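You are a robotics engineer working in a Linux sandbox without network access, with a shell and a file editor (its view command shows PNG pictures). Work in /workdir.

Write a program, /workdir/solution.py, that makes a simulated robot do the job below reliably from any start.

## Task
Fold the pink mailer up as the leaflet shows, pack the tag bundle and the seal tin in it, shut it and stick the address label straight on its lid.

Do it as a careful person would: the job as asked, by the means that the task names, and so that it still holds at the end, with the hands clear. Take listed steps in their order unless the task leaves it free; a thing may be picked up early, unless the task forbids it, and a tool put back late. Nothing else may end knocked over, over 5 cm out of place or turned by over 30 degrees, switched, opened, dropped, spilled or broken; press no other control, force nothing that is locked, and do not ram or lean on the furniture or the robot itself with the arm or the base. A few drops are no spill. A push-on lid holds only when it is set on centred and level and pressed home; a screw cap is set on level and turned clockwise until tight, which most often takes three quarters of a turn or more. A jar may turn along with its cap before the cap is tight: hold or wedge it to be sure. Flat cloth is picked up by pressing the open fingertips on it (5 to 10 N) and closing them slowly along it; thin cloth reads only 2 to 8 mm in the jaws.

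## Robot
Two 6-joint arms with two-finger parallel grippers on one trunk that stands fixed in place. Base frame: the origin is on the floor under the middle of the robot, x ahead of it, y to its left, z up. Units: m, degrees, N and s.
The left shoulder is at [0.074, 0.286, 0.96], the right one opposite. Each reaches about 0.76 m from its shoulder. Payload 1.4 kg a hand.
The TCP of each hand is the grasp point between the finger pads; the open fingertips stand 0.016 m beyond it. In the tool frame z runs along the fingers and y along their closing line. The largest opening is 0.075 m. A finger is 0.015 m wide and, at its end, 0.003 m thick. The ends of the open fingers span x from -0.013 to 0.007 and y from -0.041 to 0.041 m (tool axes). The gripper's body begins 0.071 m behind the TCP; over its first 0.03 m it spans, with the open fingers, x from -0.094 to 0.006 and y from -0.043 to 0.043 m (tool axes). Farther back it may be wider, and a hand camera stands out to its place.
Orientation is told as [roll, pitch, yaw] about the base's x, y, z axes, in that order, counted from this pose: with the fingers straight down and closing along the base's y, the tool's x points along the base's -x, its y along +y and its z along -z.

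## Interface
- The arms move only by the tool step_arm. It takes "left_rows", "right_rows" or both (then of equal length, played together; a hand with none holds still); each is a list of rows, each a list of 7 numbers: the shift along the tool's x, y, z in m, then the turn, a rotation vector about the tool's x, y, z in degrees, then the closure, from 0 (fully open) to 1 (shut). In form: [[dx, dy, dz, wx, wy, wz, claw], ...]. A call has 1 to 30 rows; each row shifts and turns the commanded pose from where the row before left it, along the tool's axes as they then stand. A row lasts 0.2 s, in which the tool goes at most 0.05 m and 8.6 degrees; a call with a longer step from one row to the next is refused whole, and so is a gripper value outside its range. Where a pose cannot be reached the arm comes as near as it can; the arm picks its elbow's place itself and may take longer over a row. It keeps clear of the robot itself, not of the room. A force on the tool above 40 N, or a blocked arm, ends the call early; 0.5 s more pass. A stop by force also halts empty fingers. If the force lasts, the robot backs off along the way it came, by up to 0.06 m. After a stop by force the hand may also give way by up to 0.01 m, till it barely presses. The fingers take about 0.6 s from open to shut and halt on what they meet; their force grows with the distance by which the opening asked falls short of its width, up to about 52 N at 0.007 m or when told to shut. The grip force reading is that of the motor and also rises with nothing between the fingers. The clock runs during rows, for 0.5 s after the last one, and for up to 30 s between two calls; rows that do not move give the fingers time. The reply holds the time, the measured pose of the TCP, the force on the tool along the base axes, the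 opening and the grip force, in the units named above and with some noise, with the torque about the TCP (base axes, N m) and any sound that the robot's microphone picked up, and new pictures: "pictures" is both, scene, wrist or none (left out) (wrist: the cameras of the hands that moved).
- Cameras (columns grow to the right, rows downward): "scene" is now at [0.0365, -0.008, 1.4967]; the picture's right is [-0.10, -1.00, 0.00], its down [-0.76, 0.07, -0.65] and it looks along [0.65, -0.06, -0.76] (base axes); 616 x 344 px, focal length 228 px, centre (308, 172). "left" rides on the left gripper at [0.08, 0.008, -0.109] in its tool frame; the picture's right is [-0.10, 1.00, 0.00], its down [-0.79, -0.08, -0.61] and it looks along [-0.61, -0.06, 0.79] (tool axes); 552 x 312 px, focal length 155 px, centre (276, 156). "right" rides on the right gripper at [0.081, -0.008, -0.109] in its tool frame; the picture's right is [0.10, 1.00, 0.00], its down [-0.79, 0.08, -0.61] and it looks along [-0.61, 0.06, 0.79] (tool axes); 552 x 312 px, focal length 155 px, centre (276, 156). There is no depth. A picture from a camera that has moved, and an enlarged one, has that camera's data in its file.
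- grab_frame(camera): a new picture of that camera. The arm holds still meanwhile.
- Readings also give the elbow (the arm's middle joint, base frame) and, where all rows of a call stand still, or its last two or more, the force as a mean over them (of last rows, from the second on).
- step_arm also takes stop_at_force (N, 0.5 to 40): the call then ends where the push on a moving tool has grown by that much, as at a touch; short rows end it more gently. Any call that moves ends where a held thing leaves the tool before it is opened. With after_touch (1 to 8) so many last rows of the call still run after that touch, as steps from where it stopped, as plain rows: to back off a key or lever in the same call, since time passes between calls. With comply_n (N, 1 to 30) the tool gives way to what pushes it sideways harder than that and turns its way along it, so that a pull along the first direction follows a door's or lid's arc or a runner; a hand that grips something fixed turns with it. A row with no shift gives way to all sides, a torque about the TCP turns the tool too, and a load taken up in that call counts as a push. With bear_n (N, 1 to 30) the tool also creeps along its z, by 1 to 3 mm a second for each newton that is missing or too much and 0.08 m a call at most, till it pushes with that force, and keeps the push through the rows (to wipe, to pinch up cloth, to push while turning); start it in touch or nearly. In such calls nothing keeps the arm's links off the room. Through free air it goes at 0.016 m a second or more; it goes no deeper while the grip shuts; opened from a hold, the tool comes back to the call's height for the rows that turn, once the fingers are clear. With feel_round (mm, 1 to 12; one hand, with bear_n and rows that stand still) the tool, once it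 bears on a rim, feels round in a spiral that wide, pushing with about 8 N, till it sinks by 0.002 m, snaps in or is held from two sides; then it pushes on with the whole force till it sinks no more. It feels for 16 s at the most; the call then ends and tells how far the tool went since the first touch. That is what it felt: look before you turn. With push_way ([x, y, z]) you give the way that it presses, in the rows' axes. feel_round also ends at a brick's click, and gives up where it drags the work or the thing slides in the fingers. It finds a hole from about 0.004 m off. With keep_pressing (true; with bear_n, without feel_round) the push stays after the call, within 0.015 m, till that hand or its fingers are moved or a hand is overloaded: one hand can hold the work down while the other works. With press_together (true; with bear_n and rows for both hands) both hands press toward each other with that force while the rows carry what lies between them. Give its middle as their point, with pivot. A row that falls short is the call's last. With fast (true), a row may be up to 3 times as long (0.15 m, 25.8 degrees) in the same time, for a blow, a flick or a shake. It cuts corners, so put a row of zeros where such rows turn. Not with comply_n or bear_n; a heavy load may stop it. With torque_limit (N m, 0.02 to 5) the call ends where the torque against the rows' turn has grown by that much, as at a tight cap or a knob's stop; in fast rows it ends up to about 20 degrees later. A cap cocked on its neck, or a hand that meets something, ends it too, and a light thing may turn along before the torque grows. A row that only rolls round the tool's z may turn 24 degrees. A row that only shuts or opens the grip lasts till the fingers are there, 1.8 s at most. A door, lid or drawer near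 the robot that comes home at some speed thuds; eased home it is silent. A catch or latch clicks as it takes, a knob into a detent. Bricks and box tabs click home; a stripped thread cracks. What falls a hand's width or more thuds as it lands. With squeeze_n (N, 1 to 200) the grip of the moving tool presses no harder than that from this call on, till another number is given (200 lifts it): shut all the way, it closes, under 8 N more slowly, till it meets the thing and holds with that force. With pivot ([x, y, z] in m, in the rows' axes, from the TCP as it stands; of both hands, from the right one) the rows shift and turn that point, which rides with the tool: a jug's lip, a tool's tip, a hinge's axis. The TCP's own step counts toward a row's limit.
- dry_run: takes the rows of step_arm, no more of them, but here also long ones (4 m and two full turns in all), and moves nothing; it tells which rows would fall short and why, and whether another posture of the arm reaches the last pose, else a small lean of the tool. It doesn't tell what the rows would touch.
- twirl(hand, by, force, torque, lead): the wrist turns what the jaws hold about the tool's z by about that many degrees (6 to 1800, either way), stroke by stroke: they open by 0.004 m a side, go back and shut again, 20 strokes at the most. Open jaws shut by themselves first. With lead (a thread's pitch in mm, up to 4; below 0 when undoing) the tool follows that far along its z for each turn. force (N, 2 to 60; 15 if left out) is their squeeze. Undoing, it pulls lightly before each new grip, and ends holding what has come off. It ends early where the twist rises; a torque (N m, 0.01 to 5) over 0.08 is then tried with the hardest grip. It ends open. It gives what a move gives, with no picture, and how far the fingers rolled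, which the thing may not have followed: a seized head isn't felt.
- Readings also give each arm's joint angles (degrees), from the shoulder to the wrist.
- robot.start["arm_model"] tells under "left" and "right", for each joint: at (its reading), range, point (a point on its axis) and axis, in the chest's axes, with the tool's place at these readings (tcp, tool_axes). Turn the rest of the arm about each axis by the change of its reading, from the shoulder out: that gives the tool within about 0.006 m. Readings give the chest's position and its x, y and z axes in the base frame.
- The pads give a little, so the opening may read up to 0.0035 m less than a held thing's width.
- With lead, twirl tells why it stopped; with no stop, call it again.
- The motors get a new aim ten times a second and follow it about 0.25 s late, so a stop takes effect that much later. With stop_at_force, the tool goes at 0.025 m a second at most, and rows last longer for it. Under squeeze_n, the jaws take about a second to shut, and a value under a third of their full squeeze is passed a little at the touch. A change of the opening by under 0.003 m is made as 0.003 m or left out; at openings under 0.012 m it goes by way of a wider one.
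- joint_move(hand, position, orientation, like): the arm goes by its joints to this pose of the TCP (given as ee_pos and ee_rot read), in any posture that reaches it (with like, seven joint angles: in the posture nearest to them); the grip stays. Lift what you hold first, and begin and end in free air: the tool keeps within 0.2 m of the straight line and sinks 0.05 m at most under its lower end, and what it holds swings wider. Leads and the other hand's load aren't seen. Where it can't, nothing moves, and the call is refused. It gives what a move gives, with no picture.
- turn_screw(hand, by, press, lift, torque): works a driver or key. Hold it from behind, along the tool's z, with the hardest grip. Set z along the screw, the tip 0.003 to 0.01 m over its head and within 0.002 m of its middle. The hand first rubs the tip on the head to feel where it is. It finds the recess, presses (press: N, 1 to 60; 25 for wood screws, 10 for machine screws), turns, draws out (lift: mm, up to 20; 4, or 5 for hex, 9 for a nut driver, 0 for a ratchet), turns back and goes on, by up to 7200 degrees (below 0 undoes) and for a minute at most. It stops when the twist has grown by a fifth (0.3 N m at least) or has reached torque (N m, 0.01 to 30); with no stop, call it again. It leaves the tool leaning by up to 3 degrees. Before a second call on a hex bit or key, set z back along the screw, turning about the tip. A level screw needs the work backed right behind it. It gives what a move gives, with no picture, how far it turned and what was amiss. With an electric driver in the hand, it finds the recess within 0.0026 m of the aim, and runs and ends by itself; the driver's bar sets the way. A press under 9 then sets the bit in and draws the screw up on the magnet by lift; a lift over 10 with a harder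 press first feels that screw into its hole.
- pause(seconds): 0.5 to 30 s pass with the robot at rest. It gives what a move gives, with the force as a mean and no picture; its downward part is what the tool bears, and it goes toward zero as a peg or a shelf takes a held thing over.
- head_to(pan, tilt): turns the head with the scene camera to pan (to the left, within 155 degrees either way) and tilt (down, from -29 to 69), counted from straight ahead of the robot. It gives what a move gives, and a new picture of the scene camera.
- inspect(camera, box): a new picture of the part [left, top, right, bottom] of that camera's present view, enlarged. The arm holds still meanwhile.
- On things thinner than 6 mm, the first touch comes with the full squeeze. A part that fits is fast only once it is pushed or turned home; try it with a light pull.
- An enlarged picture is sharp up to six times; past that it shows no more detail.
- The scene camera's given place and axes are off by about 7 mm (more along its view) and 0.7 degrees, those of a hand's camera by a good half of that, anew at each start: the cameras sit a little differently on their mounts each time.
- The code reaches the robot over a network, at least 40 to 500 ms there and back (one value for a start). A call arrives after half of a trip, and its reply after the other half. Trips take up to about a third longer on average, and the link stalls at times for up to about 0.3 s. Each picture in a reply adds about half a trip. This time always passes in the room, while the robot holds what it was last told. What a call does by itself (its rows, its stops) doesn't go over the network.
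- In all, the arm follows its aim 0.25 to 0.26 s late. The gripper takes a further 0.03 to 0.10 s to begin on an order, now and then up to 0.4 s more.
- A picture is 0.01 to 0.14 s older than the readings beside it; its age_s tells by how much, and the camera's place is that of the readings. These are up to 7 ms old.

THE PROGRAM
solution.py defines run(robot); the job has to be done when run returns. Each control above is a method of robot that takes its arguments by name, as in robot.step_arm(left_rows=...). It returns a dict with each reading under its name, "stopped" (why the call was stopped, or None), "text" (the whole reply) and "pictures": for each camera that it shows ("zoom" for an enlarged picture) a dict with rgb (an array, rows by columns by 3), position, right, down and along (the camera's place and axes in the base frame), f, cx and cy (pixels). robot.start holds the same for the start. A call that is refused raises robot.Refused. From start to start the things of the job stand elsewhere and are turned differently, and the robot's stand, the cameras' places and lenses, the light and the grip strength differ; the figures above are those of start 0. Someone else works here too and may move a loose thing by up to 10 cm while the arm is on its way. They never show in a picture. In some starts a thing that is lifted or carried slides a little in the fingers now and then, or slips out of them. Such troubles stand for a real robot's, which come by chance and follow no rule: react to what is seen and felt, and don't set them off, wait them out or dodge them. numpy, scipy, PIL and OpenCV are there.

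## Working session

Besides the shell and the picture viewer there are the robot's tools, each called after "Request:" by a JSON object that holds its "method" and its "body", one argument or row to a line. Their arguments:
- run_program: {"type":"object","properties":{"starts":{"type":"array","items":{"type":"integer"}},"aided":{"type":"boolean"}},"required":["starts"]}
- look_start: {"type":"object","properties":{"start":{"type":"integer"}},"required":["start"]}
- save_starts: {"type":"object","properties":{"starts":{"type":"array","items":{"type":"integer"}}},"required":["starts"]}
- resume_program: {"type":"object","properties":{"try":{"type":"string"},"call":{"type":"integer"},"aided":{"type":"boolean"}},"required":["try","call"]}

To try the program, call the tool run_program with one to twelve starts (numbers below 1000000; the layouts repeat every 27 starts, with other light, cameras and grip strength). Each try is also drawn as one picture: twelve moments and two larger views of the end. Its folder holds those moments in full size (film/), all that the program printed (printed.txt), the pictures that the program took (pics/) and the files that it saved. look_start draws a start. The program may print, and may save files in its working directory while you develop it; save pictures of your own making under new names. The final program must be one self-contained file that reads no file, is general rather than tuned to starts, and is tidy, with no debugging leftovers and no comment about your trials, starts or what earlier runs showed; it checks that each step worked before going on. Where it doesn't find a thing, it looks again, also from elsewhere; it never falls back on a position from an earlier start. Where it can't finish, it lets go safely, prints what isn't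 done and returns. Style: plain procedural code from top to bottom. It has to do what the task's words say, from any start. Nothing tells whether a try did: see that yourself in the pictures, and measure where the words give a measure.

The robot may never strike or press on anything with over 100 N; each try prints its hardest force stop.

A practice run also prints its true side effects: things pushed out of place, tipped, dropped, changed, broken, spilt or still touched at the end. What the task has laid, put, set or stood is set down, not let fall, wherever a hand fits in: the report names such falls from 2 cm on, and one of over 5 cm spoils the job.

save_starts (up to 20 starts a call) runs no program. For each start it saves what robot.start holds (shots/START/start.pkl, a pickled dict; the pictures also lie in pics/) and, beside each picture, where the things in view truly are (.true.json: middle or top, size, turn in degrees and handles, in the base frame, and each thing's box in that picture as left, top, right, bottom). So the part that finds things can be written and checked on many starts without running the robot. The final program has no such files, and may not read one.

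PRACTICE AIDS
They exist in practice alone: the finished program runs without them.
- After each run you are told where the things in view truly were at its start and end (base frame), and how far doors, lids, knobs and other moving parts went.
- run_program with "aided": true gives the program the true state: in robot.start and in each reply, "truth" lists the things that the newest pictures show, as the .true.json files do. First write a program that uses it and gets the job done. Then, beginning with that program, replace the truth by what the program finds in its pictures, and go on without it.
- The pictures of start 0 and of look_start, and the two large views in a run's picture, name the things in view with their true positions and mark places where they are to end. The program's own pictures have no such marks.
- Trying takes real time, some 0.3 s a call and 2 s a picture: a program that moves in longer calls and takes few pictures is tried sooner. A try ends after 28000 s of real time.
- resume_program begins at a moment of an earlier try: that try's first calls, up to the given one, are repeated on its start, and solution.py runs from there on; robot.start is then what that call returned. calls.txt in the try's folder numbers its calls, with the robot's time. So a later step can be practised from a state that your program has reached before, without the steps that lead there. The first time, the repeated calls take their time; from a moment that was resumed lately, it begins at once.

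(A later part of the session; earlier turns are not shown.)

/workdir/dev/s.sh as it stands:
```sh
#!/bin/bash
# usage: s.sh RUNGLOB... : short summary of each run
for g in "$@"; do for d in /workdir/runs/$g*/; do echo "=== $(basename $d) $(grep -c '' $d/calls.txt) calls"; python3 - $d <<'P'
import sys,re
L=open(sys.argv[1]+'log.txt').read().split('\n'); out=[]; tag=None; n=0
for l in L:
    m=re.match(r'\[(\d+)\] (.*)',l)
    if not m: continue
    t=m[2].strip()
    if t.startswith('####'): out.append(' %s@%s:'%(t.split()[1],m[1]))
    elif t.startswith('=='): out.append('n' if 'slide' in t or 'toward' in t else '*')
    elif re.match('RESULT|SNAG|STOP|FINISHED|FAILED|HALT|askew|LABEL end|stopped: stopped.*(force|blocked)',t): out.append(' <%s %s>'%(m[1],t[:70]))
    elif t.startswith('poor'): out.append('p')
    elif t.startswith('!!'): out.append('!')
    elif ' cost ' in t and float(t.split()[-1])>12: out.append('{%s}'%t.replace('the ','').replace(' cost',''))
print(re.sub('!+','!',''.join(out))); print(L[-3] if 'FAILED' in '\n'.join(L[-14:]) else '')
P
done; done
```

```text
truly, at the start (base frame, m): pink mailer middle [0.464, 0.089, 0.751], turned -75.0 degrees; tag bundle middle [0.464, -0.236, 0.768], turned -75.0 degrees; pink mailer inside top [0.468, 0.09, 0.752], turned -75.0 degrees; seal tin middle [0.389, -0.255, 0.767], turned -75.0 degrees; address label middle [0.551, -0.213, 0.834], turned -75.0 degrees; pink mailer front wall middle [0.382, 0.066, 0.751], turned to 0.0 degrees (shut 90.0, open 0.0); pink mailer left front ear middle [0.355, 0.171, 0.751], turned to -0.0 degrees (shut 90.0, open 0.0); pink mailer right front ear middle [0.412, -0.037, 0.751], turned to -0.0 degrees (shut 90.0, open 0.0); pink mailer left outer wall middle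 [0.433, 0.2, 0.751], turned to -0.0 degrees (shut 90.0, open 0.0); pink mailer left wall top middle [0.425, 0.23, 0.751], turned to 0.0 degrees (shut 90.0, open 0.0); pink mailer left inner wall middle [0.417, 0.26, 0.751], turned to 0.0 degrees (shut 90.0, open 0.0); pink mailer right outer wall middle [0.494, -0.022, 0.751], turned to -0.0 degrees (shut 90.0, open 0.0); pink mailer right wall top middle [0.502, -0.052, 0.751], turned to 0.0 degrees (shut 90.0, open 0.0); pink mailer back wall middle [0.546, 0.111, 0.751], turned to -0.0 degrees (shut 90.0, open 0.0); pink mailer left back ear middle [0.516, 0.215, 0.751], turned to 0.0 degrees (shut 90.0, open 0.0); pink mailer right inner wall middle [0.51, -0.082, 0.751], turned to 0.0 degrees (shut 90.0, open 0.0)
truly, at the end (base frame, m): tag bundle middle [0.43, 0.133, 0.761], turned 91.0 degrees; seal tin middle [0.372, 0.128, 0.76], turned -85.0 degrees; address label middle [0.366, 0.128, 0.808], turned -3.0 degrees; pink mailer front wall middle [0.4, 0.182, 0.78], turned to 89.7 degrees (shut 90.0, open 0.0); pink mailer tuck flap middle [0.4, 0.18, 0.779], turned to 88.1 degrees (shut 90.0, open 0.0); pink mailer right wall top middle [0.311, 0.135, 0.809], turned to 87.4 degrees (shut 90.0, open 0.0); pink mailer right lid wing middle [0.318, 0.135, 0.785], turned to 93.4 degrees (shut 90.0, open 0.0); pink mailer right outer wall middle [0.309, 0.135, 0.78], turned to 89.6 degrees (shut 90.0, open 0.0); pink mailer lid middle [0.394, 0.125, 0.807], turned to 91.4 degrees (shut 90.0, open 0.0); swap goods board middle [0.507, -0.225, 0.754], turned -75.0 degrees
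truly, parts that move: pink mailer front wall turns from 90 (shut) to 0 (open) degrees: 0 at the start, -5.2 to 91.5 on the way, 89.7 at the end; pink mailer left front ear turns from 90 (shut) to 0 (open) degrees: -0 at the start, -0 to 154.6 on the way, 89.5 at the end; pink mailer right front ear turns from 90 (shut) to 0 (open) degrees: -0 at the start, -0 to 152.5 on the way, 89.5 at the end; pink mailer left outer wall turns from 90 (shut) to 0 (open) degrees: -0 at the start, -0 to 90.5 on the way, 89.5 at the end; pink mailer left wall top turns from 90 (shut) to 0 (open) degrees: 0 at the start, 0 to 101.4 on the way, 90.2 at the end; pink mailer left inner wall turns from 90 (shut) to 0 (open) degrees: 0 at the start, 0 to 94.6 on the way, 89.3 at the end; pink mailer right outer wall turns from 90 (shut) to 0 (open) degrees: -0 at the start, -0 to 90.5 on the way, 89.6 at the end; pink mailer right wall top turns from 90 (shut) to 0 (open) degrees: 0 at the start, -0.2 to 102.1 on the way, 87.4 at the end
The mailer is folded, packed, shut and labelled.

start 153: the program ran to its end; ended at 1560 s after 627 calls; force stops 0; side effects: none; picture: runs/105_start153/film.png
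truly, at the start (base frame, m): pink mailer middle [0.355, 0.01, 0.751], turned -105.0 degrees; tag bundle middle [0.552, -0.371, 0.768], turned -24.0 degrees; pink mailer inside top [0.359, 0.009, 0.752], turned -105.0 degrees; seal tin middle [0.52, -0.442, 0.767], turned -24.0 degrees; address label middle [0.589, -0.289, 0.834], turned -24.0 degrees; pink mailer front wall middle [0.273, 0.031, 0.751], turned to -0.0 degrees (shut 90.0, open 0.0); pink mailer right front ear middle [0.247, -0.074, 0.751], turned to -0.0 degrees (shut 90.0, open 0.0); pink mailer left front ear middle [0.302, 0.135, 0.751], turned to -0.0 degrees (shut 90.0, open 0.0); pink mailer right outer wall middle [0.326, -0.102, 0.751], turned to -0.0 degrees (shut 90.0, open 0.0); pink mailer left outer wall middle [0.384, 0.121, 0.751], turned to -0.0 degrees (shut 90.0, open 0.0); pink mailer right wall top middle [0.318, -0.132, 0.751], turned to 0.0 degrees (shut 90.0, open 0.0); pink mailer back wall middle [0.437, -0.012, 0.751], turned to -0.0 degrees (shut 90.0, open 0.0); pink mailer left wall top middle [0.392, 0.151, 0.751], turned to 0.0 degrees (shut 90.0, open 0.0); pink mailer right inner wall middle [0.31, -0.162, 0.751], turned to 0.0 degrees (shut 90.0, open 0.0); pink mailer right back ear middle [0.408, -0.116, 0.751], turned to 0.0 degrees (shut 90.0, open 0.0); pink mailer left inner wall middle [0.4, 0.181, 0.751], turned to 0.0 degrees (shut 90.0, open 0.0)
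truly, at the end (base frame, m): pink mailer middle [0.392, 0.125, 0.751], turned 175.0 degrees; tag bundle middle [0.423, 0.11, 0.761], turned -97.0 degrees; pink mailer inside top [0.392, 0.121, 0.752], turned 175.0 degrees; seal tin middle [0.364, 0.123, 0.76], turned -134.0 degrees; address label middle [0.373, 0.131, 0.808], turned -4.0 degrees; pink mailer right front ear middle [0.311, 0.163, 0.779], turned to 89.5 degrees (shut 90.0, open 0.0); pink mailer front wall middle [0.396, 0.181, 0.78], turned to 89.7 degrees (shut 90.0, open 0.0); pink mailer tuck flap middle [0.396, 0.179, 0.779], turned to 88.1 degrees (shut 90.0, open 0.0); pink mailer right wall top middle [0.309, 0.132, 0.809], turned to 89.0 degrees (shut 90.0, open 0.0); swap goods board middle [0.57, -0.33, 0.754], turned -24.0 degrees; pink mailer right lid wing middle [0.317, 0.131, 0.785], turned to 96.5 degrees (shut 90.0, open 0.0); pink mailer right outer wall middle [0.306, 0.132, 0.78], turned to 89.5 degrees (shut 90.0, open 0.0); pink mailer right inner wall middle [0.311, 0.131, 0.781], turned to 90.2 degrees (shut 90.0, open 0.0); pink mailer lid middle [0.392, 0.125, 0.807], turned to 91.4 degrees (shut 90.0, open 0.0); pink mailer right back ear middle [0.306, 0.101, 0.778], turned to 89.5 degrees (shut 90.0, open 0.0)
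truly, parts that move: pink mailer front wall turns from 90 (shut) to 0 (open) degrees: -0 at the start, -5.9 to 91.5 on the way, 89.7 at the end; pink mailer right front ear turns from 90 (shut) to 0 (open) degrees: -0 at the start, -0 to 148.1 on the way, 89.5 at the end; pink mailer left front ear turns from 90 (shut) to 0 (open) degrees: -0 at the start, -0 to 149.6 on the way, 89.5 at the end; pink mailer right outer wall turns from 90 (shut) to 0 (open) degrees: -0 at the start, -0 to 90.5 on the way, 89.5 at the end; pink mailer left outer wall turns from 90 (shut) to 0 (open) degrees: -0 at the start, -0 to 90.5 on the way, 89.6 at the end; pink mailer right wall top turns from 90 (shut) to 0 (open) degrees: 0 at the start, -0.2 to 105.1 on the way, 89 at the end; pink mailer back wall turns from 90 (shut) to 0 (open) degrees: -0 at the start, -1.8 to 148.5 on the way, 90.7 at the end; pink mailer left wall top turns from 90 (shut) to 0 (open) degrees: 0 at the start, 0 to 95.2 on the way, 87.7 at the end
While trying to close the right side: the arms were stopped: stopped in row 3 (left hand): the arm was blocked (arm near the robot's body); the commanded pose is now the measured one.
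The mailer is folded, packed, shut and labelled.

start 157: the program ran to its end; ended at 1800 s after 705 calls; force stops 0; side effects: none; picture: runs/105_start157/film.png
truly, at the start (base frame, m): pink mailer middle [0.442, 0.269, 0.751], turned -21.0 degrees; tag bundle middle [0.648, -0.17, 0.768], turned 20.0 degrees; pink mailer inside top [0.443, 0.273, 0.752], turned -21.0 degrees; seal tin middle [0.675, -0.242, 0.767], turned 20.0 degrees; address label middle [0.617, -0.085, 0.834], turned 20.0 degrees; pink mailer left front ear middle [0.311, 0.23, 0.751], turned to -0.0 degrees (shut 90.0, open 0.0); pink mailer front wall middle [0.412, 0.19, 0.751], turned to 0.0 degrees (shut 90.0, open 0.0); pink mailer left outer wall middle [0.335, 0.31, 0.751], turned to -0.0 degrees (shut 90.0, open 0.0); pink mailer left wall top middle [0.305, 0.321, 0.751], turned to -0.0 degrees (shut 90.0, open 0.0); pink mailer left inner wall middle [0.277, 0.332, 0.751], turned to -0.0 degrees (shut 90.0, open 0.0); pink mailer right front ear middle [0.513, 0.152, 0.751], turned to -0.0 degrees (shut 90.0, open 0.0); pink mailer left back ear middle [0.371, 0.385, 0.751], turned to 0.0 degrees (shut 90.0, open 0.0); pink mailer right outer wall middle [0.549, 0.228, 0.751], turned to -0.0 degrees (shut 90.0, open 0.0); pink mailer back wall middle [0.473, 0.348, 0.751], turned to -0.0 degrees (shut 90.0, open 0.0); pink mailer right wall top middle [0.579, 0.216, 0.751], turned to 0.0 degrees (shut 90.0, open 0.0); pink mailer right inner wall middle [0.607, 0.205, 0.751], turned to 0.0 degrees (shut 90.0, open 0.0)
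truly, at the end (base frame, m): pink mailer middle [0.365, 0.167, 0.751], turned -177.0 degrees; pink mailer inside top [0.365, 0.163, 0.752], turned -177.0 degrees; address label middle [0.345, 0.168, 0.808], turned 9.0 degrees; pink mailer front wall middle [0.362, 0.223, 0.78], turned to 89.6 degrees (shut 90.0, open 0.0); pink mailer tuck flap middle [0.362, 0.221, 0.779], turned to 88.2 degrees (shut 90.0, open 0.0); pink mailer right front ear middle [0.28, 0.194, 0.779], turned to 89.5 degrees (shut 90.0, open 0.0); pink mailer right wall top middle [0.281, 0.163, 0.809], turned to 89.2 degrees (shut 90.0, open 0.0); pink mailer right lid wing middle [0.288, 0.163, 0.785], turned to 90.8 degrees (shut 90.0, open 0.0); pink mailer lid middle [0.365, 0.167, 0.807], turned to 91.3 degrees (shut 90.0, open 0.0); pink mailer right inner wall middle [0.284, 0.163, 0.781], turned to 90.4 degrees (shut 90.0, open 0.0); pink mailer right outer wall middle [0.279, 0.162, 0.78], turned to 89.5 degrees (shut 90.0, open 0.0); pink mailer left front ear middle [0.447, 0.203, 0.779], turned to 89.5 degrees (shut 90.0, open 0.0); pink mailer left wall top middle [0.448, 0.172, 0.809], turned to 90.5 degrees (shut 90.0, open 0.0); pink mailer right back ear middle [0.283, 0.132, 0.778], turned to 89.5 degrees (shut 90.0, open 0.0); pink mailer left lid wing middle [0.441, 0.172, 0.785], turned to 93.3 degrees (shut 90.0, open 0.0); pink mailer left inner wall middle [0.446, 0.171, 0.78], turned to 89.0 degrees (shut 90.0, open 0.0)
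truly, parts that move: pink mailer left front ear turns from 90 (shut) to 0 (open) degrees: -0 at the start, -0 to 149.9 on the way, 89.5 at the end; pink mailer front wall turns from 90 (shut) to 0 (open) degrees: 0 at the start, -7.3 to 91.8 on the way, 89.6 at the end; pink mailer left outer wall turns from 90 (shut) to 0 (open) degrees: -0 at the start, -0.1 to 90.5 on the way, 89.6 at the end; pink mailer left wall top turns from 90 (shut) to 0 (open) degrees: -0 at the start, -0 to 102.3 on the way, 90.5 at the end; pink mailer left inner wall turns from 90 (shut) to 0 (open) degrees: -0 at the start, -0 to 104.2 on the way, 89 at the end; pink mailer right front ear turns from 90 (shut) to 0 (open) degrees: -0 at the start, -0 to 151 on the way, 89.5 at the end; pink mailer left back ear turns from 90 (shut) to 0 (open) degrees: 0 at the start, -24.4 to 153.8 on the way, 89.5 at the end; pink mailer right outer wall turns from 90 (shut) to 0 (open) degrees: -0 at the start, -0 to 90.5 on the way, 89.5 at the end
The label is 6 degrees askew.
The mailer is folded, packed, shut and labelled.

start 158: the program ran to its end; ended at 1596 s after 737 calls; force stops 0; side effects: none; picture: runs/105_start158/film.png
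truly, at the start (base frame, m): pink mailer middle [0.474, 0.174, 0.751], turned -103.0 degrees; tag bundle middle [0.588, -0.21, 0.768], turned 122.0 degrees; pink mailer inside top [0.478, 0.173, 0.752], turned -103.0 degrees; seal tin middle [0.653, -0.169, 0.767], turned 122.0 degrees; address label middle [0.511, -0.257, 0.834], turned 122.0 degrees; pink mailer right front ear middle [0.368, 0.088, 0.751], turned to -0.0 degrees (shut 90.0, open 0.0); pink mailer front wall middle [0.391, 0.193, 0.751], turned to 0.0 degrees (shut 90.0, open 0.0); label feeder middle [0.476, -0.278, 0.796], turned 122.0 degrees; pink mailer right outer wall middle [0.448, 0.062, 0.751], turned to -0.0 degrees (shut 90.0, open 0.0); pink mailer right wall top middle [0.441, 0.031, 0.751], turned to 0.0 degrees (shut 90.0, open 0.0); pink mailer right inner wall middle [0.434, 0.001, 0.751], turned to 0.0 degrees (shut 90.0, open 0.0); pink mailer left front ear middle [0.417, 0.298, 0.751], turned to -0.0 degrees (shut 90.0, open 0.0); pink mailer right back ear middle [0.53, 0.05, 0.751], turned to 0.0 degrees (shut 90.0, open 0.0); pink mailer left outer wall middle [0.5, 0.286, 0.751], turned to -0.0 degrees (shut 90.0, open 0.0); pink mailer back wall middle [0.557, 0.154, 0.751], turned to -0.0 degrees (shut 90.0, open 0.0); swap goods board middle [0.549, -0.233, 0.754], turned 122.0 degrees
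truly, at the end (base frame, m): tag bundle middle [0.402, 0.159, 0.761], turned 106.0 degrees; seal tin middle [0.332, 0.163, 0.76], turned 143.0 degrees; address label middle [0.511, -0.257, 0.834], turned 122.0 degrees; label feeder middle [0.476, -0.278, 0.796], turned 122.0 degrees; pink mailer tuck flap middle [0.364, 0.192, 0.796], turned to 95.3 degrees (shut 90.0, open 0.0); pink mailer front wall middle [0.364, 0.195, 0.78], turned to 89.6 degrees (shut 90.0, open 0.0); pink mailer right wall top middle [0.289, 0.127, 0.809], turned to 87.4 degrees (shut 90.0, open 0.0); pink mailer lid middle [0.372, 0.137, 0.816], turned to 83.3 degrees (shut 90.0, open 0.0); pink mailer right lid wing middle [0.296, 0.13, 0.794], turned to 92.2 degrees (shut 90.0, open 0.0); pink mailer right outer wall middle [0.287, 0.126, 0.78], turned to 89.6 degrees (shut 90.0, open 0.0); swap goods board middle [0.549, -0.233, 0.754], turned 122.0 degrees; pink mailer left wall top middle [0.455, 0.151, 0.809], turned to 91.8 degrees (shut 90.0, open 0.0)
truly, parts that move: pink mailer right front ear turns from 90 (shut) to 0 (open) degrees: -0 at the start, -0 to 152.3 on the way, 89.5 at the end; pink mailer front wall turns from 90 (shut) to 0 (open) degrees: 0 at the start, -7.5 to 91.5 on the way, 89.6 at the end; pink mailer right outer wall turns from 90 (shut) to 0 (open) degrees: -0 at the start, -0.1 to 90.5 on the way, 89.6 at the end; pink mailer right wall top turns from 90 (shut) to 0 (open) degrees: 0 at the start, -0.2 to 102.1 on the way, 87.4 at the end; pink mailer right inner wall turns from 90 (shut) to 0 (open) degrees: 0 at the start, 0 to 107.2 on the way, 92.3 at the end; pink mailer left front ear turns from 90 (shut) to 0 (open) degrees: -0 at the start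, -0 to 154.7 on the way, 89.5 at the end; pink mailer right back ear turns from 90 (shut) to 0 (open) degrees: 0 at the start, -23.1 to 158.3 on the way, 89.5 at the end; pink mailer left outer wall turns from 90 (shut) to 0 (open) degrees: -0 at the start, -0 to 90.5 on the way, 89.5 at the end
While trying to shut it: could not tuck the lid in.
While trying to shut it: could not tuck the lid in.
Not done: shut it, stick the label on.
```

```bash
cd /workdir; dev/s.sh 105 | sed -E 's/ [a-z]+@[0-9]+:\*?( |$)/ /g; s/\{hold mailer (1|2)[0-9.]+\}//g; s/\^+//g; s/<[0-9]+ (stopped|STOP)[^>]*>//g' | cut -c1-1000
```

```text
=== 105_start132 748 calls
 back@75:*nnpp half@132:*p over@166:* bleft@202:* fright@241:* fleft@257:** sleft@286:*p*p*p*p <572 SNAG fold the mailer up : could not close the left side> half@572: over@572: bleft@572: lean@572:*p fleft@594: sleft@594:*{hold mailer 34.1} <599 SNAG close the left side : the right jaws are empty>*{hold mailer 45.0} <605 SNAG close the left side : found no room to hold the mailer>*{hold mailer 43.8}pp*p <747 SNAG fold the mailer up : could not close the left side> <747 RESULT Not done: fold the mailer up, pack it, shut it, stick the label> <747 FINISHED real=3580>

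=== 105_start133 575 calls
 back@75:*nn front@147:* bright@181:* lean@216: fleft@233:* sleft@252:* sright@299:*! tag@340:*{pack tag bundle 21.1} sea@367:*pp wleft@397:*p wright@416:*p lid@434:***p curl@478:*p press@558: <573 askew 1.3441542491549683> <574 LABEL end [20. -3. 57.] yaw 0.0 tilt 2 [0.806, 0.81]> <574 RESULT The mailer is folded, packed, shut and labelled.> <574 FINISHED real=2398>

=== 105_start134 900 calls
 back@75:*n{push mailer 17.0}nnnn front@180:* bright@214:* lean@250:* fleft@287:* sleft@306:* sright@356:*pp <435 SNAG pack the tag bundle : cannot find the tag bundle>p* <479 SNAG pack the tag bundle : cannot find the tag bundle>p*{pack tag bundle 15.7}pp sea@578:*{pack seal tin 42.8}! <619 SNAG pack the seal tin : the seal tin is not in the jaws>p*{pack seal tin 26.2}pp wleft@660:*p wright@677:*p lid@695:**p*ppp curl@745:*p*p*!   <800 SNAG tuck the lid in : the arms were stopped: stopped in row 1 (right >!   <806 SNAG draw back : the arms were stopped: stopped in row 3 (right hand):>!p*!   <820 SNAG tuck the lid in : the arms were stopped: stopped in row 2 (right >!p <829 SNAG shut it : could not tuck the lid in> wright@829: curl@829:*!   <837 SNAG tuck the lid in : the arms were stopped: stopped in row 9 (right >!p*!   <853 SNAG tuck the lid in : the arms were stopped: stopped in row 1 (right >!p*!   <867 SNAG tuck the lid in : the arms were stopped: stopped in row 2 (right >!p*!p <

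=== 105_start139 688 calls
 back@75:*nn front@153:* over@170:*{fold back 15.4} bright@187:** lean@245:*   <252 SNAG lean the lid back : the arms were stopped: stopped in row 1 (righ>* fleft@298:* sleft@317:*p*{hold mailer 35.5}** <600 SNAG fold the mailer up : could not close the left side> half@600: over@600:*{fold back 16.7}*{fold back 21.8}p**{move mailer 72.2} <639 SNAG move the mailer into place : found no room to move the mailer>p*{move mailer 66.9} <642 SNAG move the mailer into place : found no room to move the mailer>p*{move mailer 43.3} <650 SNAG move the mailer into place : the right jaws are empty>p*{move mailer 81.2} <658 SNAG move the mailer into place : found no room to move the mailer>p <661 SNAG stand the back wall up : could not move the mailer into place>p**{move mailer 76.5} <664 SNAG move the mailer into place : found no room to move the mailer>p*{move mailer 76.2} <667 SNAG move the mailer into place : found no room to move the mailer>p*{move mailer 59.9} <674 SNAG move the mailer into plac

=== 105_start141 834 calls
n back@157:*nnp front@234:* over@251:*{fold back 16.7} bright@268:*! lean@306:* fright@326:** sleft@372:* sright@416:* tag@455:**{pack tag bundle 15.5}p sea@498:*pp wleft@529:*p wright@549:*p* lid@584:***pp!  <613 SNAG crease the lid : the arms were stopped: out of reach>!p**{move mailer 40.1} <622 SNAG move the mailer into place : found no room to move the mailer>*{move mailer 40.8}pp! curl@657:*!*!*! label@755:*nn <832 askew 3.0096730088772574> <833 LABEL end [17. -2. 57.] yaw 3.0 tilt 2 [0.806, 0.81]> <833 RESULT The mailer is folded, packed, shut and labelled.> <833 FINISHED real=2984>

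=== 105_start145 712 calls
 back@76:*nnn <126 SNAG lift the lid : the blank did not tilt over the edge>*n{tilt blank 13.7}p front@190:* bright@224:* lean@261:* fleft@297:* sleft@316:* tag@400:*{pack tag bundle 19.6} <415 SNAG pack the tag bundle : a finger came down on something>*{pack tag bundle 12.9} wleft@500:* wright@517:**p*p lid@570:**p*p curl@616:*p press@695: <710 askew 1.1859060903088618> <711 LABEL end [16. -4. 57.] yaw 1.0 tilt 2 [0.806, 0.81]> <711 RESULT The mailer is folded, packed, shut and labelled.> <711 FINISHED real=2741>

=== 105_start146 773 calls
 back@75:*nnnnn front@193:* bright@227:* lean@263:* fright@283:** sleft@329:* sright@375:* tag@416:*{pack tag bundle 24.7}! sea@470:*{pack seal tin 33.3}!   <515 SNAG pack the seal tin : the arms were stopped: stopped in row 2 (righ>!*{pack seal tin 43.9}! wleft@585:*p lid@621:***p label@707:*   <746 SNAG stick the label on : the arms were stopped: stopped in row 2 (lef> <771 askew 1.324650030999237> <772 LABEL end [18. -1. 57.] yaw -1.0 tilt 2 [0.806, 0.81]> <772 RESULT The mailer is folded, packed, shut and labelled.> <772 FINISHED real=2745>

=== 105_start147 629 calls
 back@76:*nnn front@163:* over@180:*{fold back 13.8} bleft@216:* lean@234:*{lean lid back 14.8} fleft@271:* sleft@290:* tag@378:**p{pack tag bundle 13.8} wleft@452:*p lid@487:***ppp curl@535:*p label@573:*p <627 askew 4.676388736107128> <628 LABEL end [18.  4. 57.] yaw 4.0 tilt 2 [0.806, 0.81]> <628 RESULT The mailer is folded, packed, shut and labelled.> <628 FINISHED real=2502>

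=== 105_start149 617 calls
 back@76:*nnp front@143:* bright@175:* lean@212:*{lean lid back 15.1} fleft@249:* sleft@267:* tag@354:*{pack tag bundle 19.4}p wleft@438:* lid@473:***ppp curl@518:*pp label@558:*pp press@599:p <615 askew 4.462299807352508> <616 LABEL end [28.  1. 57.] yaw 3.0 tilt 2 [0.806, 0.81]> <616 RESULT The mailer is folded, packed, shut and labelled.> <616 FINISHED real=2613>

=== 105_start153 627 calls
 back@75:*nnnnp front@167:* bright@202:* lean@239: fleft@256:* sleft@274:* sright@322:*   <349 SNAG close the right side : the arms were stopped: stopped in row 3 (l>p* tag@389:*{pack tag bundle 19.6} sea@418:*p wleft@449:*p wright@468:*p lid@486:**p*pp curl@533:*p label@572:*p <625 askew 0.4858636983560416> <626 LABEL end [19. -4. 57.] yaw 1.0 tilt 2 [0.806, 0.81]> <626 RESULT The mailer is folded, packed, shut and labelled.> <626 FINISHED real=2596>

=== 105_start157 705 calls
nnn back@180:*n front@241:* bright@275:*{fold right back ear 12.1} lean@313:* fleft@350:* sleft@369:*pp sright@418:*p!p tag@463:*{pack tag bundle 15.1}pp sea@496:*pp wleft@526:*p wright@544:*p lid@562:**p*ppp curl@611:*pp label@651:*p <703 askew 6.2297387155146> <704 LABEL end [20. -2. 57.] yaw 6.0 tilt 2 [0.806, 0.81]> <704 RESULT The label is 6 degrees askew.> <704 RESULT The mailer is folded, packed, shut and labelled.> <704 FINISHED real=2828>

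=== 105_start158 737 calls
 back@75:*nn front@148:* bright@183:* lean@219:* fleft@256:** sleft@285:* sright@331:*pp tag@374:*{pack tag bundle 16.8}pp sea@423:*pp wleft@458:*p wright@475:*p lid@493:**p*ppp curl@541:*pp*p*p*p <648 SNAG shut it : could not tuck the lid in> wright@648: curl@648:*p*p*p*!p <736 SNAG shut it : could not tuck the lid in> <736 RESULT Not done: shut it, stick the label on.> <736 FINISHED real=2591>
```

```bash
cd /workdir; ls; ls src dev; wc -l src/*; cat src/a_base.py src/b_arm.py
```

```text
dev
final.py
pics
runs
shots
solution.py
src
start0
dev:
acts.py
acts_old.py
acts_old2.py
b.py
bench.py
build.py
cal1.py
cal2.py
cal3.py
core.py
devtools.py
e1.py
e10.py
e11.py
e12.py
e13.py
e14.py
e15.py
e16.py
e17.py
e18.py
e19.py
e2.py
e20.py
e21.py
e22.py
e23.py
e24.py
e25.py
e26.py
e27.py
e28.py
e29.py
e3.py
e30.py
e31.py
e32.py
e33.py
e34.py
e35.py
e36.py
e37.py
e38.py
e39.py
e4.py
e40.py
e41.py
e42.py
e43.py
e44.py
e45.py
e46.py
e47.py
e48.py
e49.py
e5.py
e6.py
e7.py
e8.py
e9.py
ears.py
ed.py
f.sh
hooks.py
lab0.py
lay.py
lib0.py
lid.py
mont.py
names.py
o.py
off.py
pk.py
plan.py
plan_old.py
pn.py
s.sh
sides.py
tags.py
tidy.py
topdown.py
v.sh
vis.py
vis0.py
x0.py

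src:
a_base.py
b_arm.py
c_box.py
d_see.py
e_plan.py
f_cal.py
g_room.py
h_acts.py
i_fold.py
j_pack.py
k_shut.py
l_label.py
m_run.py
    37 src/a_base.py
   137 src/b_arm.py
    82 src/c_box.py
   118 src/d_see.py
    91 src/e_plan.py
    53 src/f_cal.py
   112 src/g_room.py
   217 src/h_acts.py
   347 src/i_fold.py
   189 src/j_pack.py
    67 src/k_shut.py
    84 src/l_label.py
     9 src/m_run.py
  1543 total
"""Fold the pink mailer, pack it, shut it and label it.

The mailer is modelled as hinged panels. After every step the model is fitted
to a picture of the head camera, and the step is repeated if it did not work.

Lengths are in m and angles in degrees. Places on the mailer are in mm, in the
axes of the flat blank: x to its right, y from the front wall to the lid.
A stance is (fingertip, tool axes, closure) and may add the force to push with.
"""
import re
import cv2
import numpy as np
from scipy.ndimage import distance_transform_edt,map_coordinates
from scipy.optimize import least_squares
from scipy.spatial.distance import cdist
from scipy.spatial.transform import Rotation
X,Y,Z=np.eye(3)
DESK=0.750
# All that is known of the robot, the mailer and the room.
S={}
#= Geometry
def turn(axis,degrees):
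    angle=np.radians(degrees); x,y,z=axis; cross=np.array([[0,-z,y],[z,0,-x],[-y,x,0.]])
    return np.eye(3)+np.sin(angle)*cross+(1-np.cos(angle))*cross@cross
def rotation(vector): return Rotation.from_rotvec(np.radians(vector)).as_matrix()
def rotation_vector(R): return Rotation.from_matrix(R).as_rotvec(degrees=True)
def heading(R): return np.degrees(np.arctan2(R[1,0],R[0,0]))
def wrapped(angle,period=360): return (angle+period/2)%period-period/2
def unit(vector): return np.asarray(vector,float)/np.linalg.norm(vector)
def ramp(value,low,high): return np.clip((value-low)/(high-low),0,1)
def between(a,b,share):
    """The pose that lies this share of the way from pose a to pose b."""
    return a[0]+share*(b[0]-a[0]),a[1]@rotation(share*rotation_vector(a[1].T@b[1]))
def sample(image,uv): return map_coordinates(image,[uv[...,1],uv[...,0]],order=1,cval=0.)
def thick(points,radius=0.):
    """Points as balls: rows of x, y, z and radius."""
    return np.concatenate([points,np.broadcast_to(radius,points.shape[:-1])[...,None]],-1)
#= The arms
HANDS=('left','right')
OTHER={'left':'right','right':'left'}
SIDE={'left':1,'right':-1}
DOWN=np.diag([-1.,1,-1])
AHEAD=np.array([[0.,0,1],[0,1,0],[-1,0,0]])
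TIP=np.array([0,0,0.016])
WRIST_TO_TCP=np.array([0.0441,0,0.1663])
LOW=np.array([-140,-30,-86,-87,-87,-117.])
HIGH=np.array([140,115,83,87,87,117.])
# How far friction keeps each joint behind its aim, and its stiffness in N m a degree.
FRICTION=np.array([0.22,0.6,0.42,0.28,0.42,0.42])
STIFFNESS=np.radians([80,80,80,10,10,10.])
# An arm's flaws: six joint offsets, three sags, the first joint's play, the camera's mount.
USUAL_FLAWS=np.r_[np.zeros(6),0.15,0.4,0,-0.2,np.zeros(6)]
FLAW_SPREAD=np.r_[0.8,1.5,1.5,2,2,2.5,0.15,0.3,0.4,0.06,[0.003]*3,[0.35]*3]
def shoulder(hand): return np.array([0.06,0.3*SIDE[hand],0.96])
def links(hand,q):
    """Elbow, wrist, the wrist's last joint and the tool axes at these joint angles."""
    upper,fore,pitch=np.radians(np.cumsum(q[1:4])); swing=turn(Z,q[0])
    elbow=np.array([0.02+0.264*np.sin(upper),0,0.264*np.cos(upper)])
    wrist=elbow+[0.245*np.cos(fore)+0.06*np.sin(fore),0,0.06*np.cos(fore)-0.245*np.sin(fore)]
    centre=wrist+[0.074*np.cos(pitch),0,-0.074*np.sin(pitch)]
    R=swing@turn(Y,np.degrees(pitch))@turn(Z,q[4])@turn(X,q[5])@AHEAD
    return *(shoulder(hand)+swing@point for point in (elbow,wrist,centre)),R
def tip_pose(hand,q):
    *_,centre,R=links(hand,q)
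    return centre+R@(WRIST_TO_TCP+TIP),R
def solve(hand,tip,R):
    """Joint angles for one or many poses, and how far the elbow is stretched (1 is straight)."""
    d=tip-R@(WRIST_TO_TCP+TIP)-shoulder(hand); swing=np.arctan2(d[...,1],d[...,0]); c,s=np.cos(swing)[...,None],np.sin(swing)[...,None]
    out,across=c*R[...,0,:]+s*R[...,1,:],c*R[...,1,:]-s*R[...,0,:]
    pitch=(np.arctan2(-R[...,2,2],out[...,2])+1.6)%(2*np.pi)-1.6; yaw=np.arcsin(np.clip(across[...,2],-1,1)); roll=np.arctan2(across[...,0],across[...,1])
    far=np.hypot(d[...,0],d[...,1])-0.02-0.074*np.cos(pitch); high=d[...,2]+0.074*np.sin(pitch); fore=np.hypot(0.245,0.06)
    stretch=(far**2+high**2-0.264**2-fore**2)/(2*0.264*fore); bend=np.arccos(np.clip(stretch,-1,1))
    upper=np.arctan2(far,high)-np.arctan2(fore*np.sin(bend),0.264+fore*np.cos(bend)); elbow=bend-np.arctan2(0.245,0.06)
    return np.degrees(np.stack([swing,upper,elbow,pitch-upper-elbow,yaw,roll],-1)),stretch
def joints(hand,tip,R): return solve(hand,tip,R)[0]
def reachable(hand,tip,R):
    """Degrees left to the nearest limit of the arm; negative where it cannot reach."""
    q,stretch=solve(hand,tip,R)
    return np.minimum(np.minimum(q-LOW,HIGH-q).min(-1),(0.96-stretch)*100)
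def jacobian(hand,q):
    """The fingertip's shift for each radian of each joint."""
    return np.array([tip_pose(hand,q+step)[0]-tip_pose(hand,q)[0] for step in 0.01*np.eye(6)]).T/np.radians(0.01)
def true_joints(hand,q,flaws,sense):
    """Where the joints truly are when they read q, after moving in this sense."""
    elbow,wrist,centre,R=links(hand,q); swing=turn(Z,q[0]); body=centre+0.065*R[:,2]
    at_wrist=9.81*(0.8*centre+0.7*body-1.5*wrist)@swing[:,0]; at_elbow=at_wrist+9.81*2*(wrist-elbow)@swing[:,0]
    at_yaw=-6.9*(body-centre)@np.cross(Z,swing@turn(Y,q[1:4].sum())@Z)
    return q+flaws[:6]+[flaws[9]*sense[0],0,*flaws[6:9]*[at_elbow,at_wrist,at_yaw],0]
def reading(hand):
    R=Rotation.from_euler('xyz',S['reply'][hand+'_ee_rot'],degrees=True).as_matrix()@DOWN
    return S['reply'][hand+'_ee_pos']+R@TIP,R
def where(hand):
    arm=S[hand]
    return tip_pose(hand,true_joints(hand,joints(hand,*reading(hand)),arm['flaws'],arm['sense']))
def wanted(hand,tip,R):
    """The joint readings at which the fingertip truly has this pose."""
    arm=S[hand]; q=target=joints(hand,tip,R)
    for _ in range(2): q=q+target-true_joints(hand,q,arm['flaws'],arm['sense'])
    return q
def take_stock(hand):
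    """Plan on from where the hand is."""
    S[hand].update(told=reading(hand),q=joints(hand,*reading(hand)),goal=where(hand),push=np.zeros(3))
def begin(robot):
    S.update(robot=robot,reply=robot.start,heard='',seen=True,locked=set(),packed=set(),goods={},tried=[],refused=[],room=NOTHING)
    for hand in HANDS:
        S[hand]=dict(claw=0.,sense=np.zeros(6),bias=np.zeros(6),flaws=USUAL_FLAWS,plate=0.164,grip=None,load=None,leans=0); take_stock(hand)
def aim(hand,q,claw):
    """The command that brings the soft joints to q, against friction and the wanted push."""
    arm=S[hand]
    if arm['push'].any():
        J=jacobian(hand,q); give=arm['push']@J/STIFFNESS; q=q+give*min(1,0.085/np.linalg.norm(J@np.radians(give)))
    arm.update(sense=np.clip(arm['sense']+(q-arm['q'])/0.25,-1,1),q=q,claw=claw)
    return *tip_pose(hand,np.clip(q+arm['bias']+FRICTION*arm['sense'],LOW-0.8,HIGH+0.8)),claw
def row(a,b,claw):
    shift=(b[0]-b[1]@TIP-a[0]+a[1]@TIP)@a[1]
    return [*map(float,shift),*map(float,rotation_vector(a[1].T@b[1])),float(claw)]
def row_count(a,b):
    whole=row(a,b,0)
    return 1+int(max(np.linalg.norm(whole[:3])/0.046,np.linalg.norm(whole[3:6])/8.5))
def play(aims,hold=0,**options):
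    """Send the hands' aims in calls of up to 30 rows, and rest on the last for hold rows."""
    total=max(map(len,aims.values()))+hold; done=0; spare=8; slower=1
    while done<total:
        rows={hand:[] for hand in aims}; owners=[]
        for k in range(done,total):
            goals={hand:line[min(k,len(line)-1)] for hand,line in aims.items()}; count=slower*max(row_count(S[hand]['told'],goal) for hand,goal in goals.items()); slower=1
            if owners and len(owners)+count>30: break
            for hand,goal in goals.items():
                poses=[between(S[hand]['told'],goal,share) for share in np.linspace(0,1,count+1)]
                rows[hand]+=[row(a,b,goal[2]) for a,b in zip(poses,poses[1:])]; S[hand]['told']=goal[:2]
            owners+=[k]*count
        try: reply=S['reply']=S['robot'].step_arm(**{hand+'_rows':rows[hand] for hand in rows},**options); done=owners[-1]+1
        except S['robot'].Refused as refusal: reply=dict(text='',stopped=str(refusal))
        S['heard']+=' '.join(re.findall('heard: .*',reply['text']))
        short=re.search(r'row (\d+): [^;]*; short by ([\d.]+) m and ([\d.]+) deg',reply['text']); slipped=re.search(r'row (\d+).*left the tool',str(reply['stopped']))
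        near_miss=short and not reply['stopped'] and float(short[2])<0.012 and float(short[3])<8
        if slipped or (near_miss and spare):
            # Both end the call and reset the hands' aims; card that slides off a finger does no harm.
            log_if(short,'SHORT',short and short[0])
            for hand in HANDS: aims.setdefault(hand,[(*S[hand]['told'],S[hand]['claw'])]); S[hand]['told']=reading(hand)
            done=owners[min(int((slipped or short)[1]),len(owners))-1]+(not slipped); spare-=not slipped; slower=3
        elif reply['stopped'] or 'out of reach' in reply['text']:
            log('STOP',[line for line in reply['text'].split('\n') if 'reach' in line])
            for hand in HANDS: take_stock(hand)
            raise RuntimeError('the arms were stopped: %s'%(reply['stopped'] or 'out of reach'))
def move(ways,step=0.025,swing=6,hold=0,by_joints=False,**options):
    """Take each hand through a stance or a list of them; None keeps a part as it is."""
    ways={hand:way if isinstance(way,list) else [way] for hand,way in ways.items()}; aims={hand:[] for hand in ways}
    for k in range(max(map(len,ways.values()))):
        legs={}
        for hand,way in ways.items():
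            arm=S[hand]; stance=way[min(k,len(way)-1)]; tip,R,claw=(old if new is None else new for old,new in zip((*arm['goal'],arm['claw']),stance))
            legs[hand]=(arm['goal'],(tip,R),claw,stance[3] if len(stance)>3 else np.zeros(3))
            log_if(reachable(hand,tip,R)<0 or headroom(hand,tip,R,claw)<0.002,'!! reach',hand,tip,reachable(hand,tip,R),headroom(hand,tip,R,claw))
        count=int(np.ceil(max(max(np.linalg.norm(b[0]-a[0])/step,np.linalg.norm(rotation_vector(a[1].T@b[1]))/swing,1) for a,b,*_ in legs.values())))
        for hand,(a,b,claw,push) in legs.items():
            arm=S[hand]; first,last,old_push=arm['q'],wanted(hand,*b),arm['push']; parts=max(count,int(np.abs(last-first).max()/swing)*by_joints)
            for share in np.arange(1,parts+1)/parts:
                arm['push']=old_push+share*(push-old_push)
                aims[hand].append(aim(hand,first+share*(last-first) if by_joints else wanted(hand,*between(a,b,share)),claw))
            arm['goal']=b
    play(aims,hold,**options)
def settle(hand,tries=1):
    """In free air, take out what the joints still fall short."""
    arm=S[hand]
    for _ in range(tries):
        if np.linalg.norm(where(hand)[0]-arm['goal'][0])<0.001: break
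        q=wanted(hand,*arm['goal']); error=q-joints(hand,*reading(hand)); clear=np.abs(error)>0.12
        arm['bias']=np.clip(arm['bias']+np.where(clear&(error*arm['sense']<0),0.6,1)*error,-3,3); arm['q']=q-2*error*clear
        play({hand:[aim(hand,q,arm['claw'])]})
def lag(hand): return S[hand]['goal'][0]-where(hand)[0]
def opening(hand): return S['reply'][hand+'_finger_gap']
def closure(width): return float(np.clip(1-width/0.075,0,1))
def wait(seconds): S['reply']=S['robot'].pause(seconds=seconds)
```

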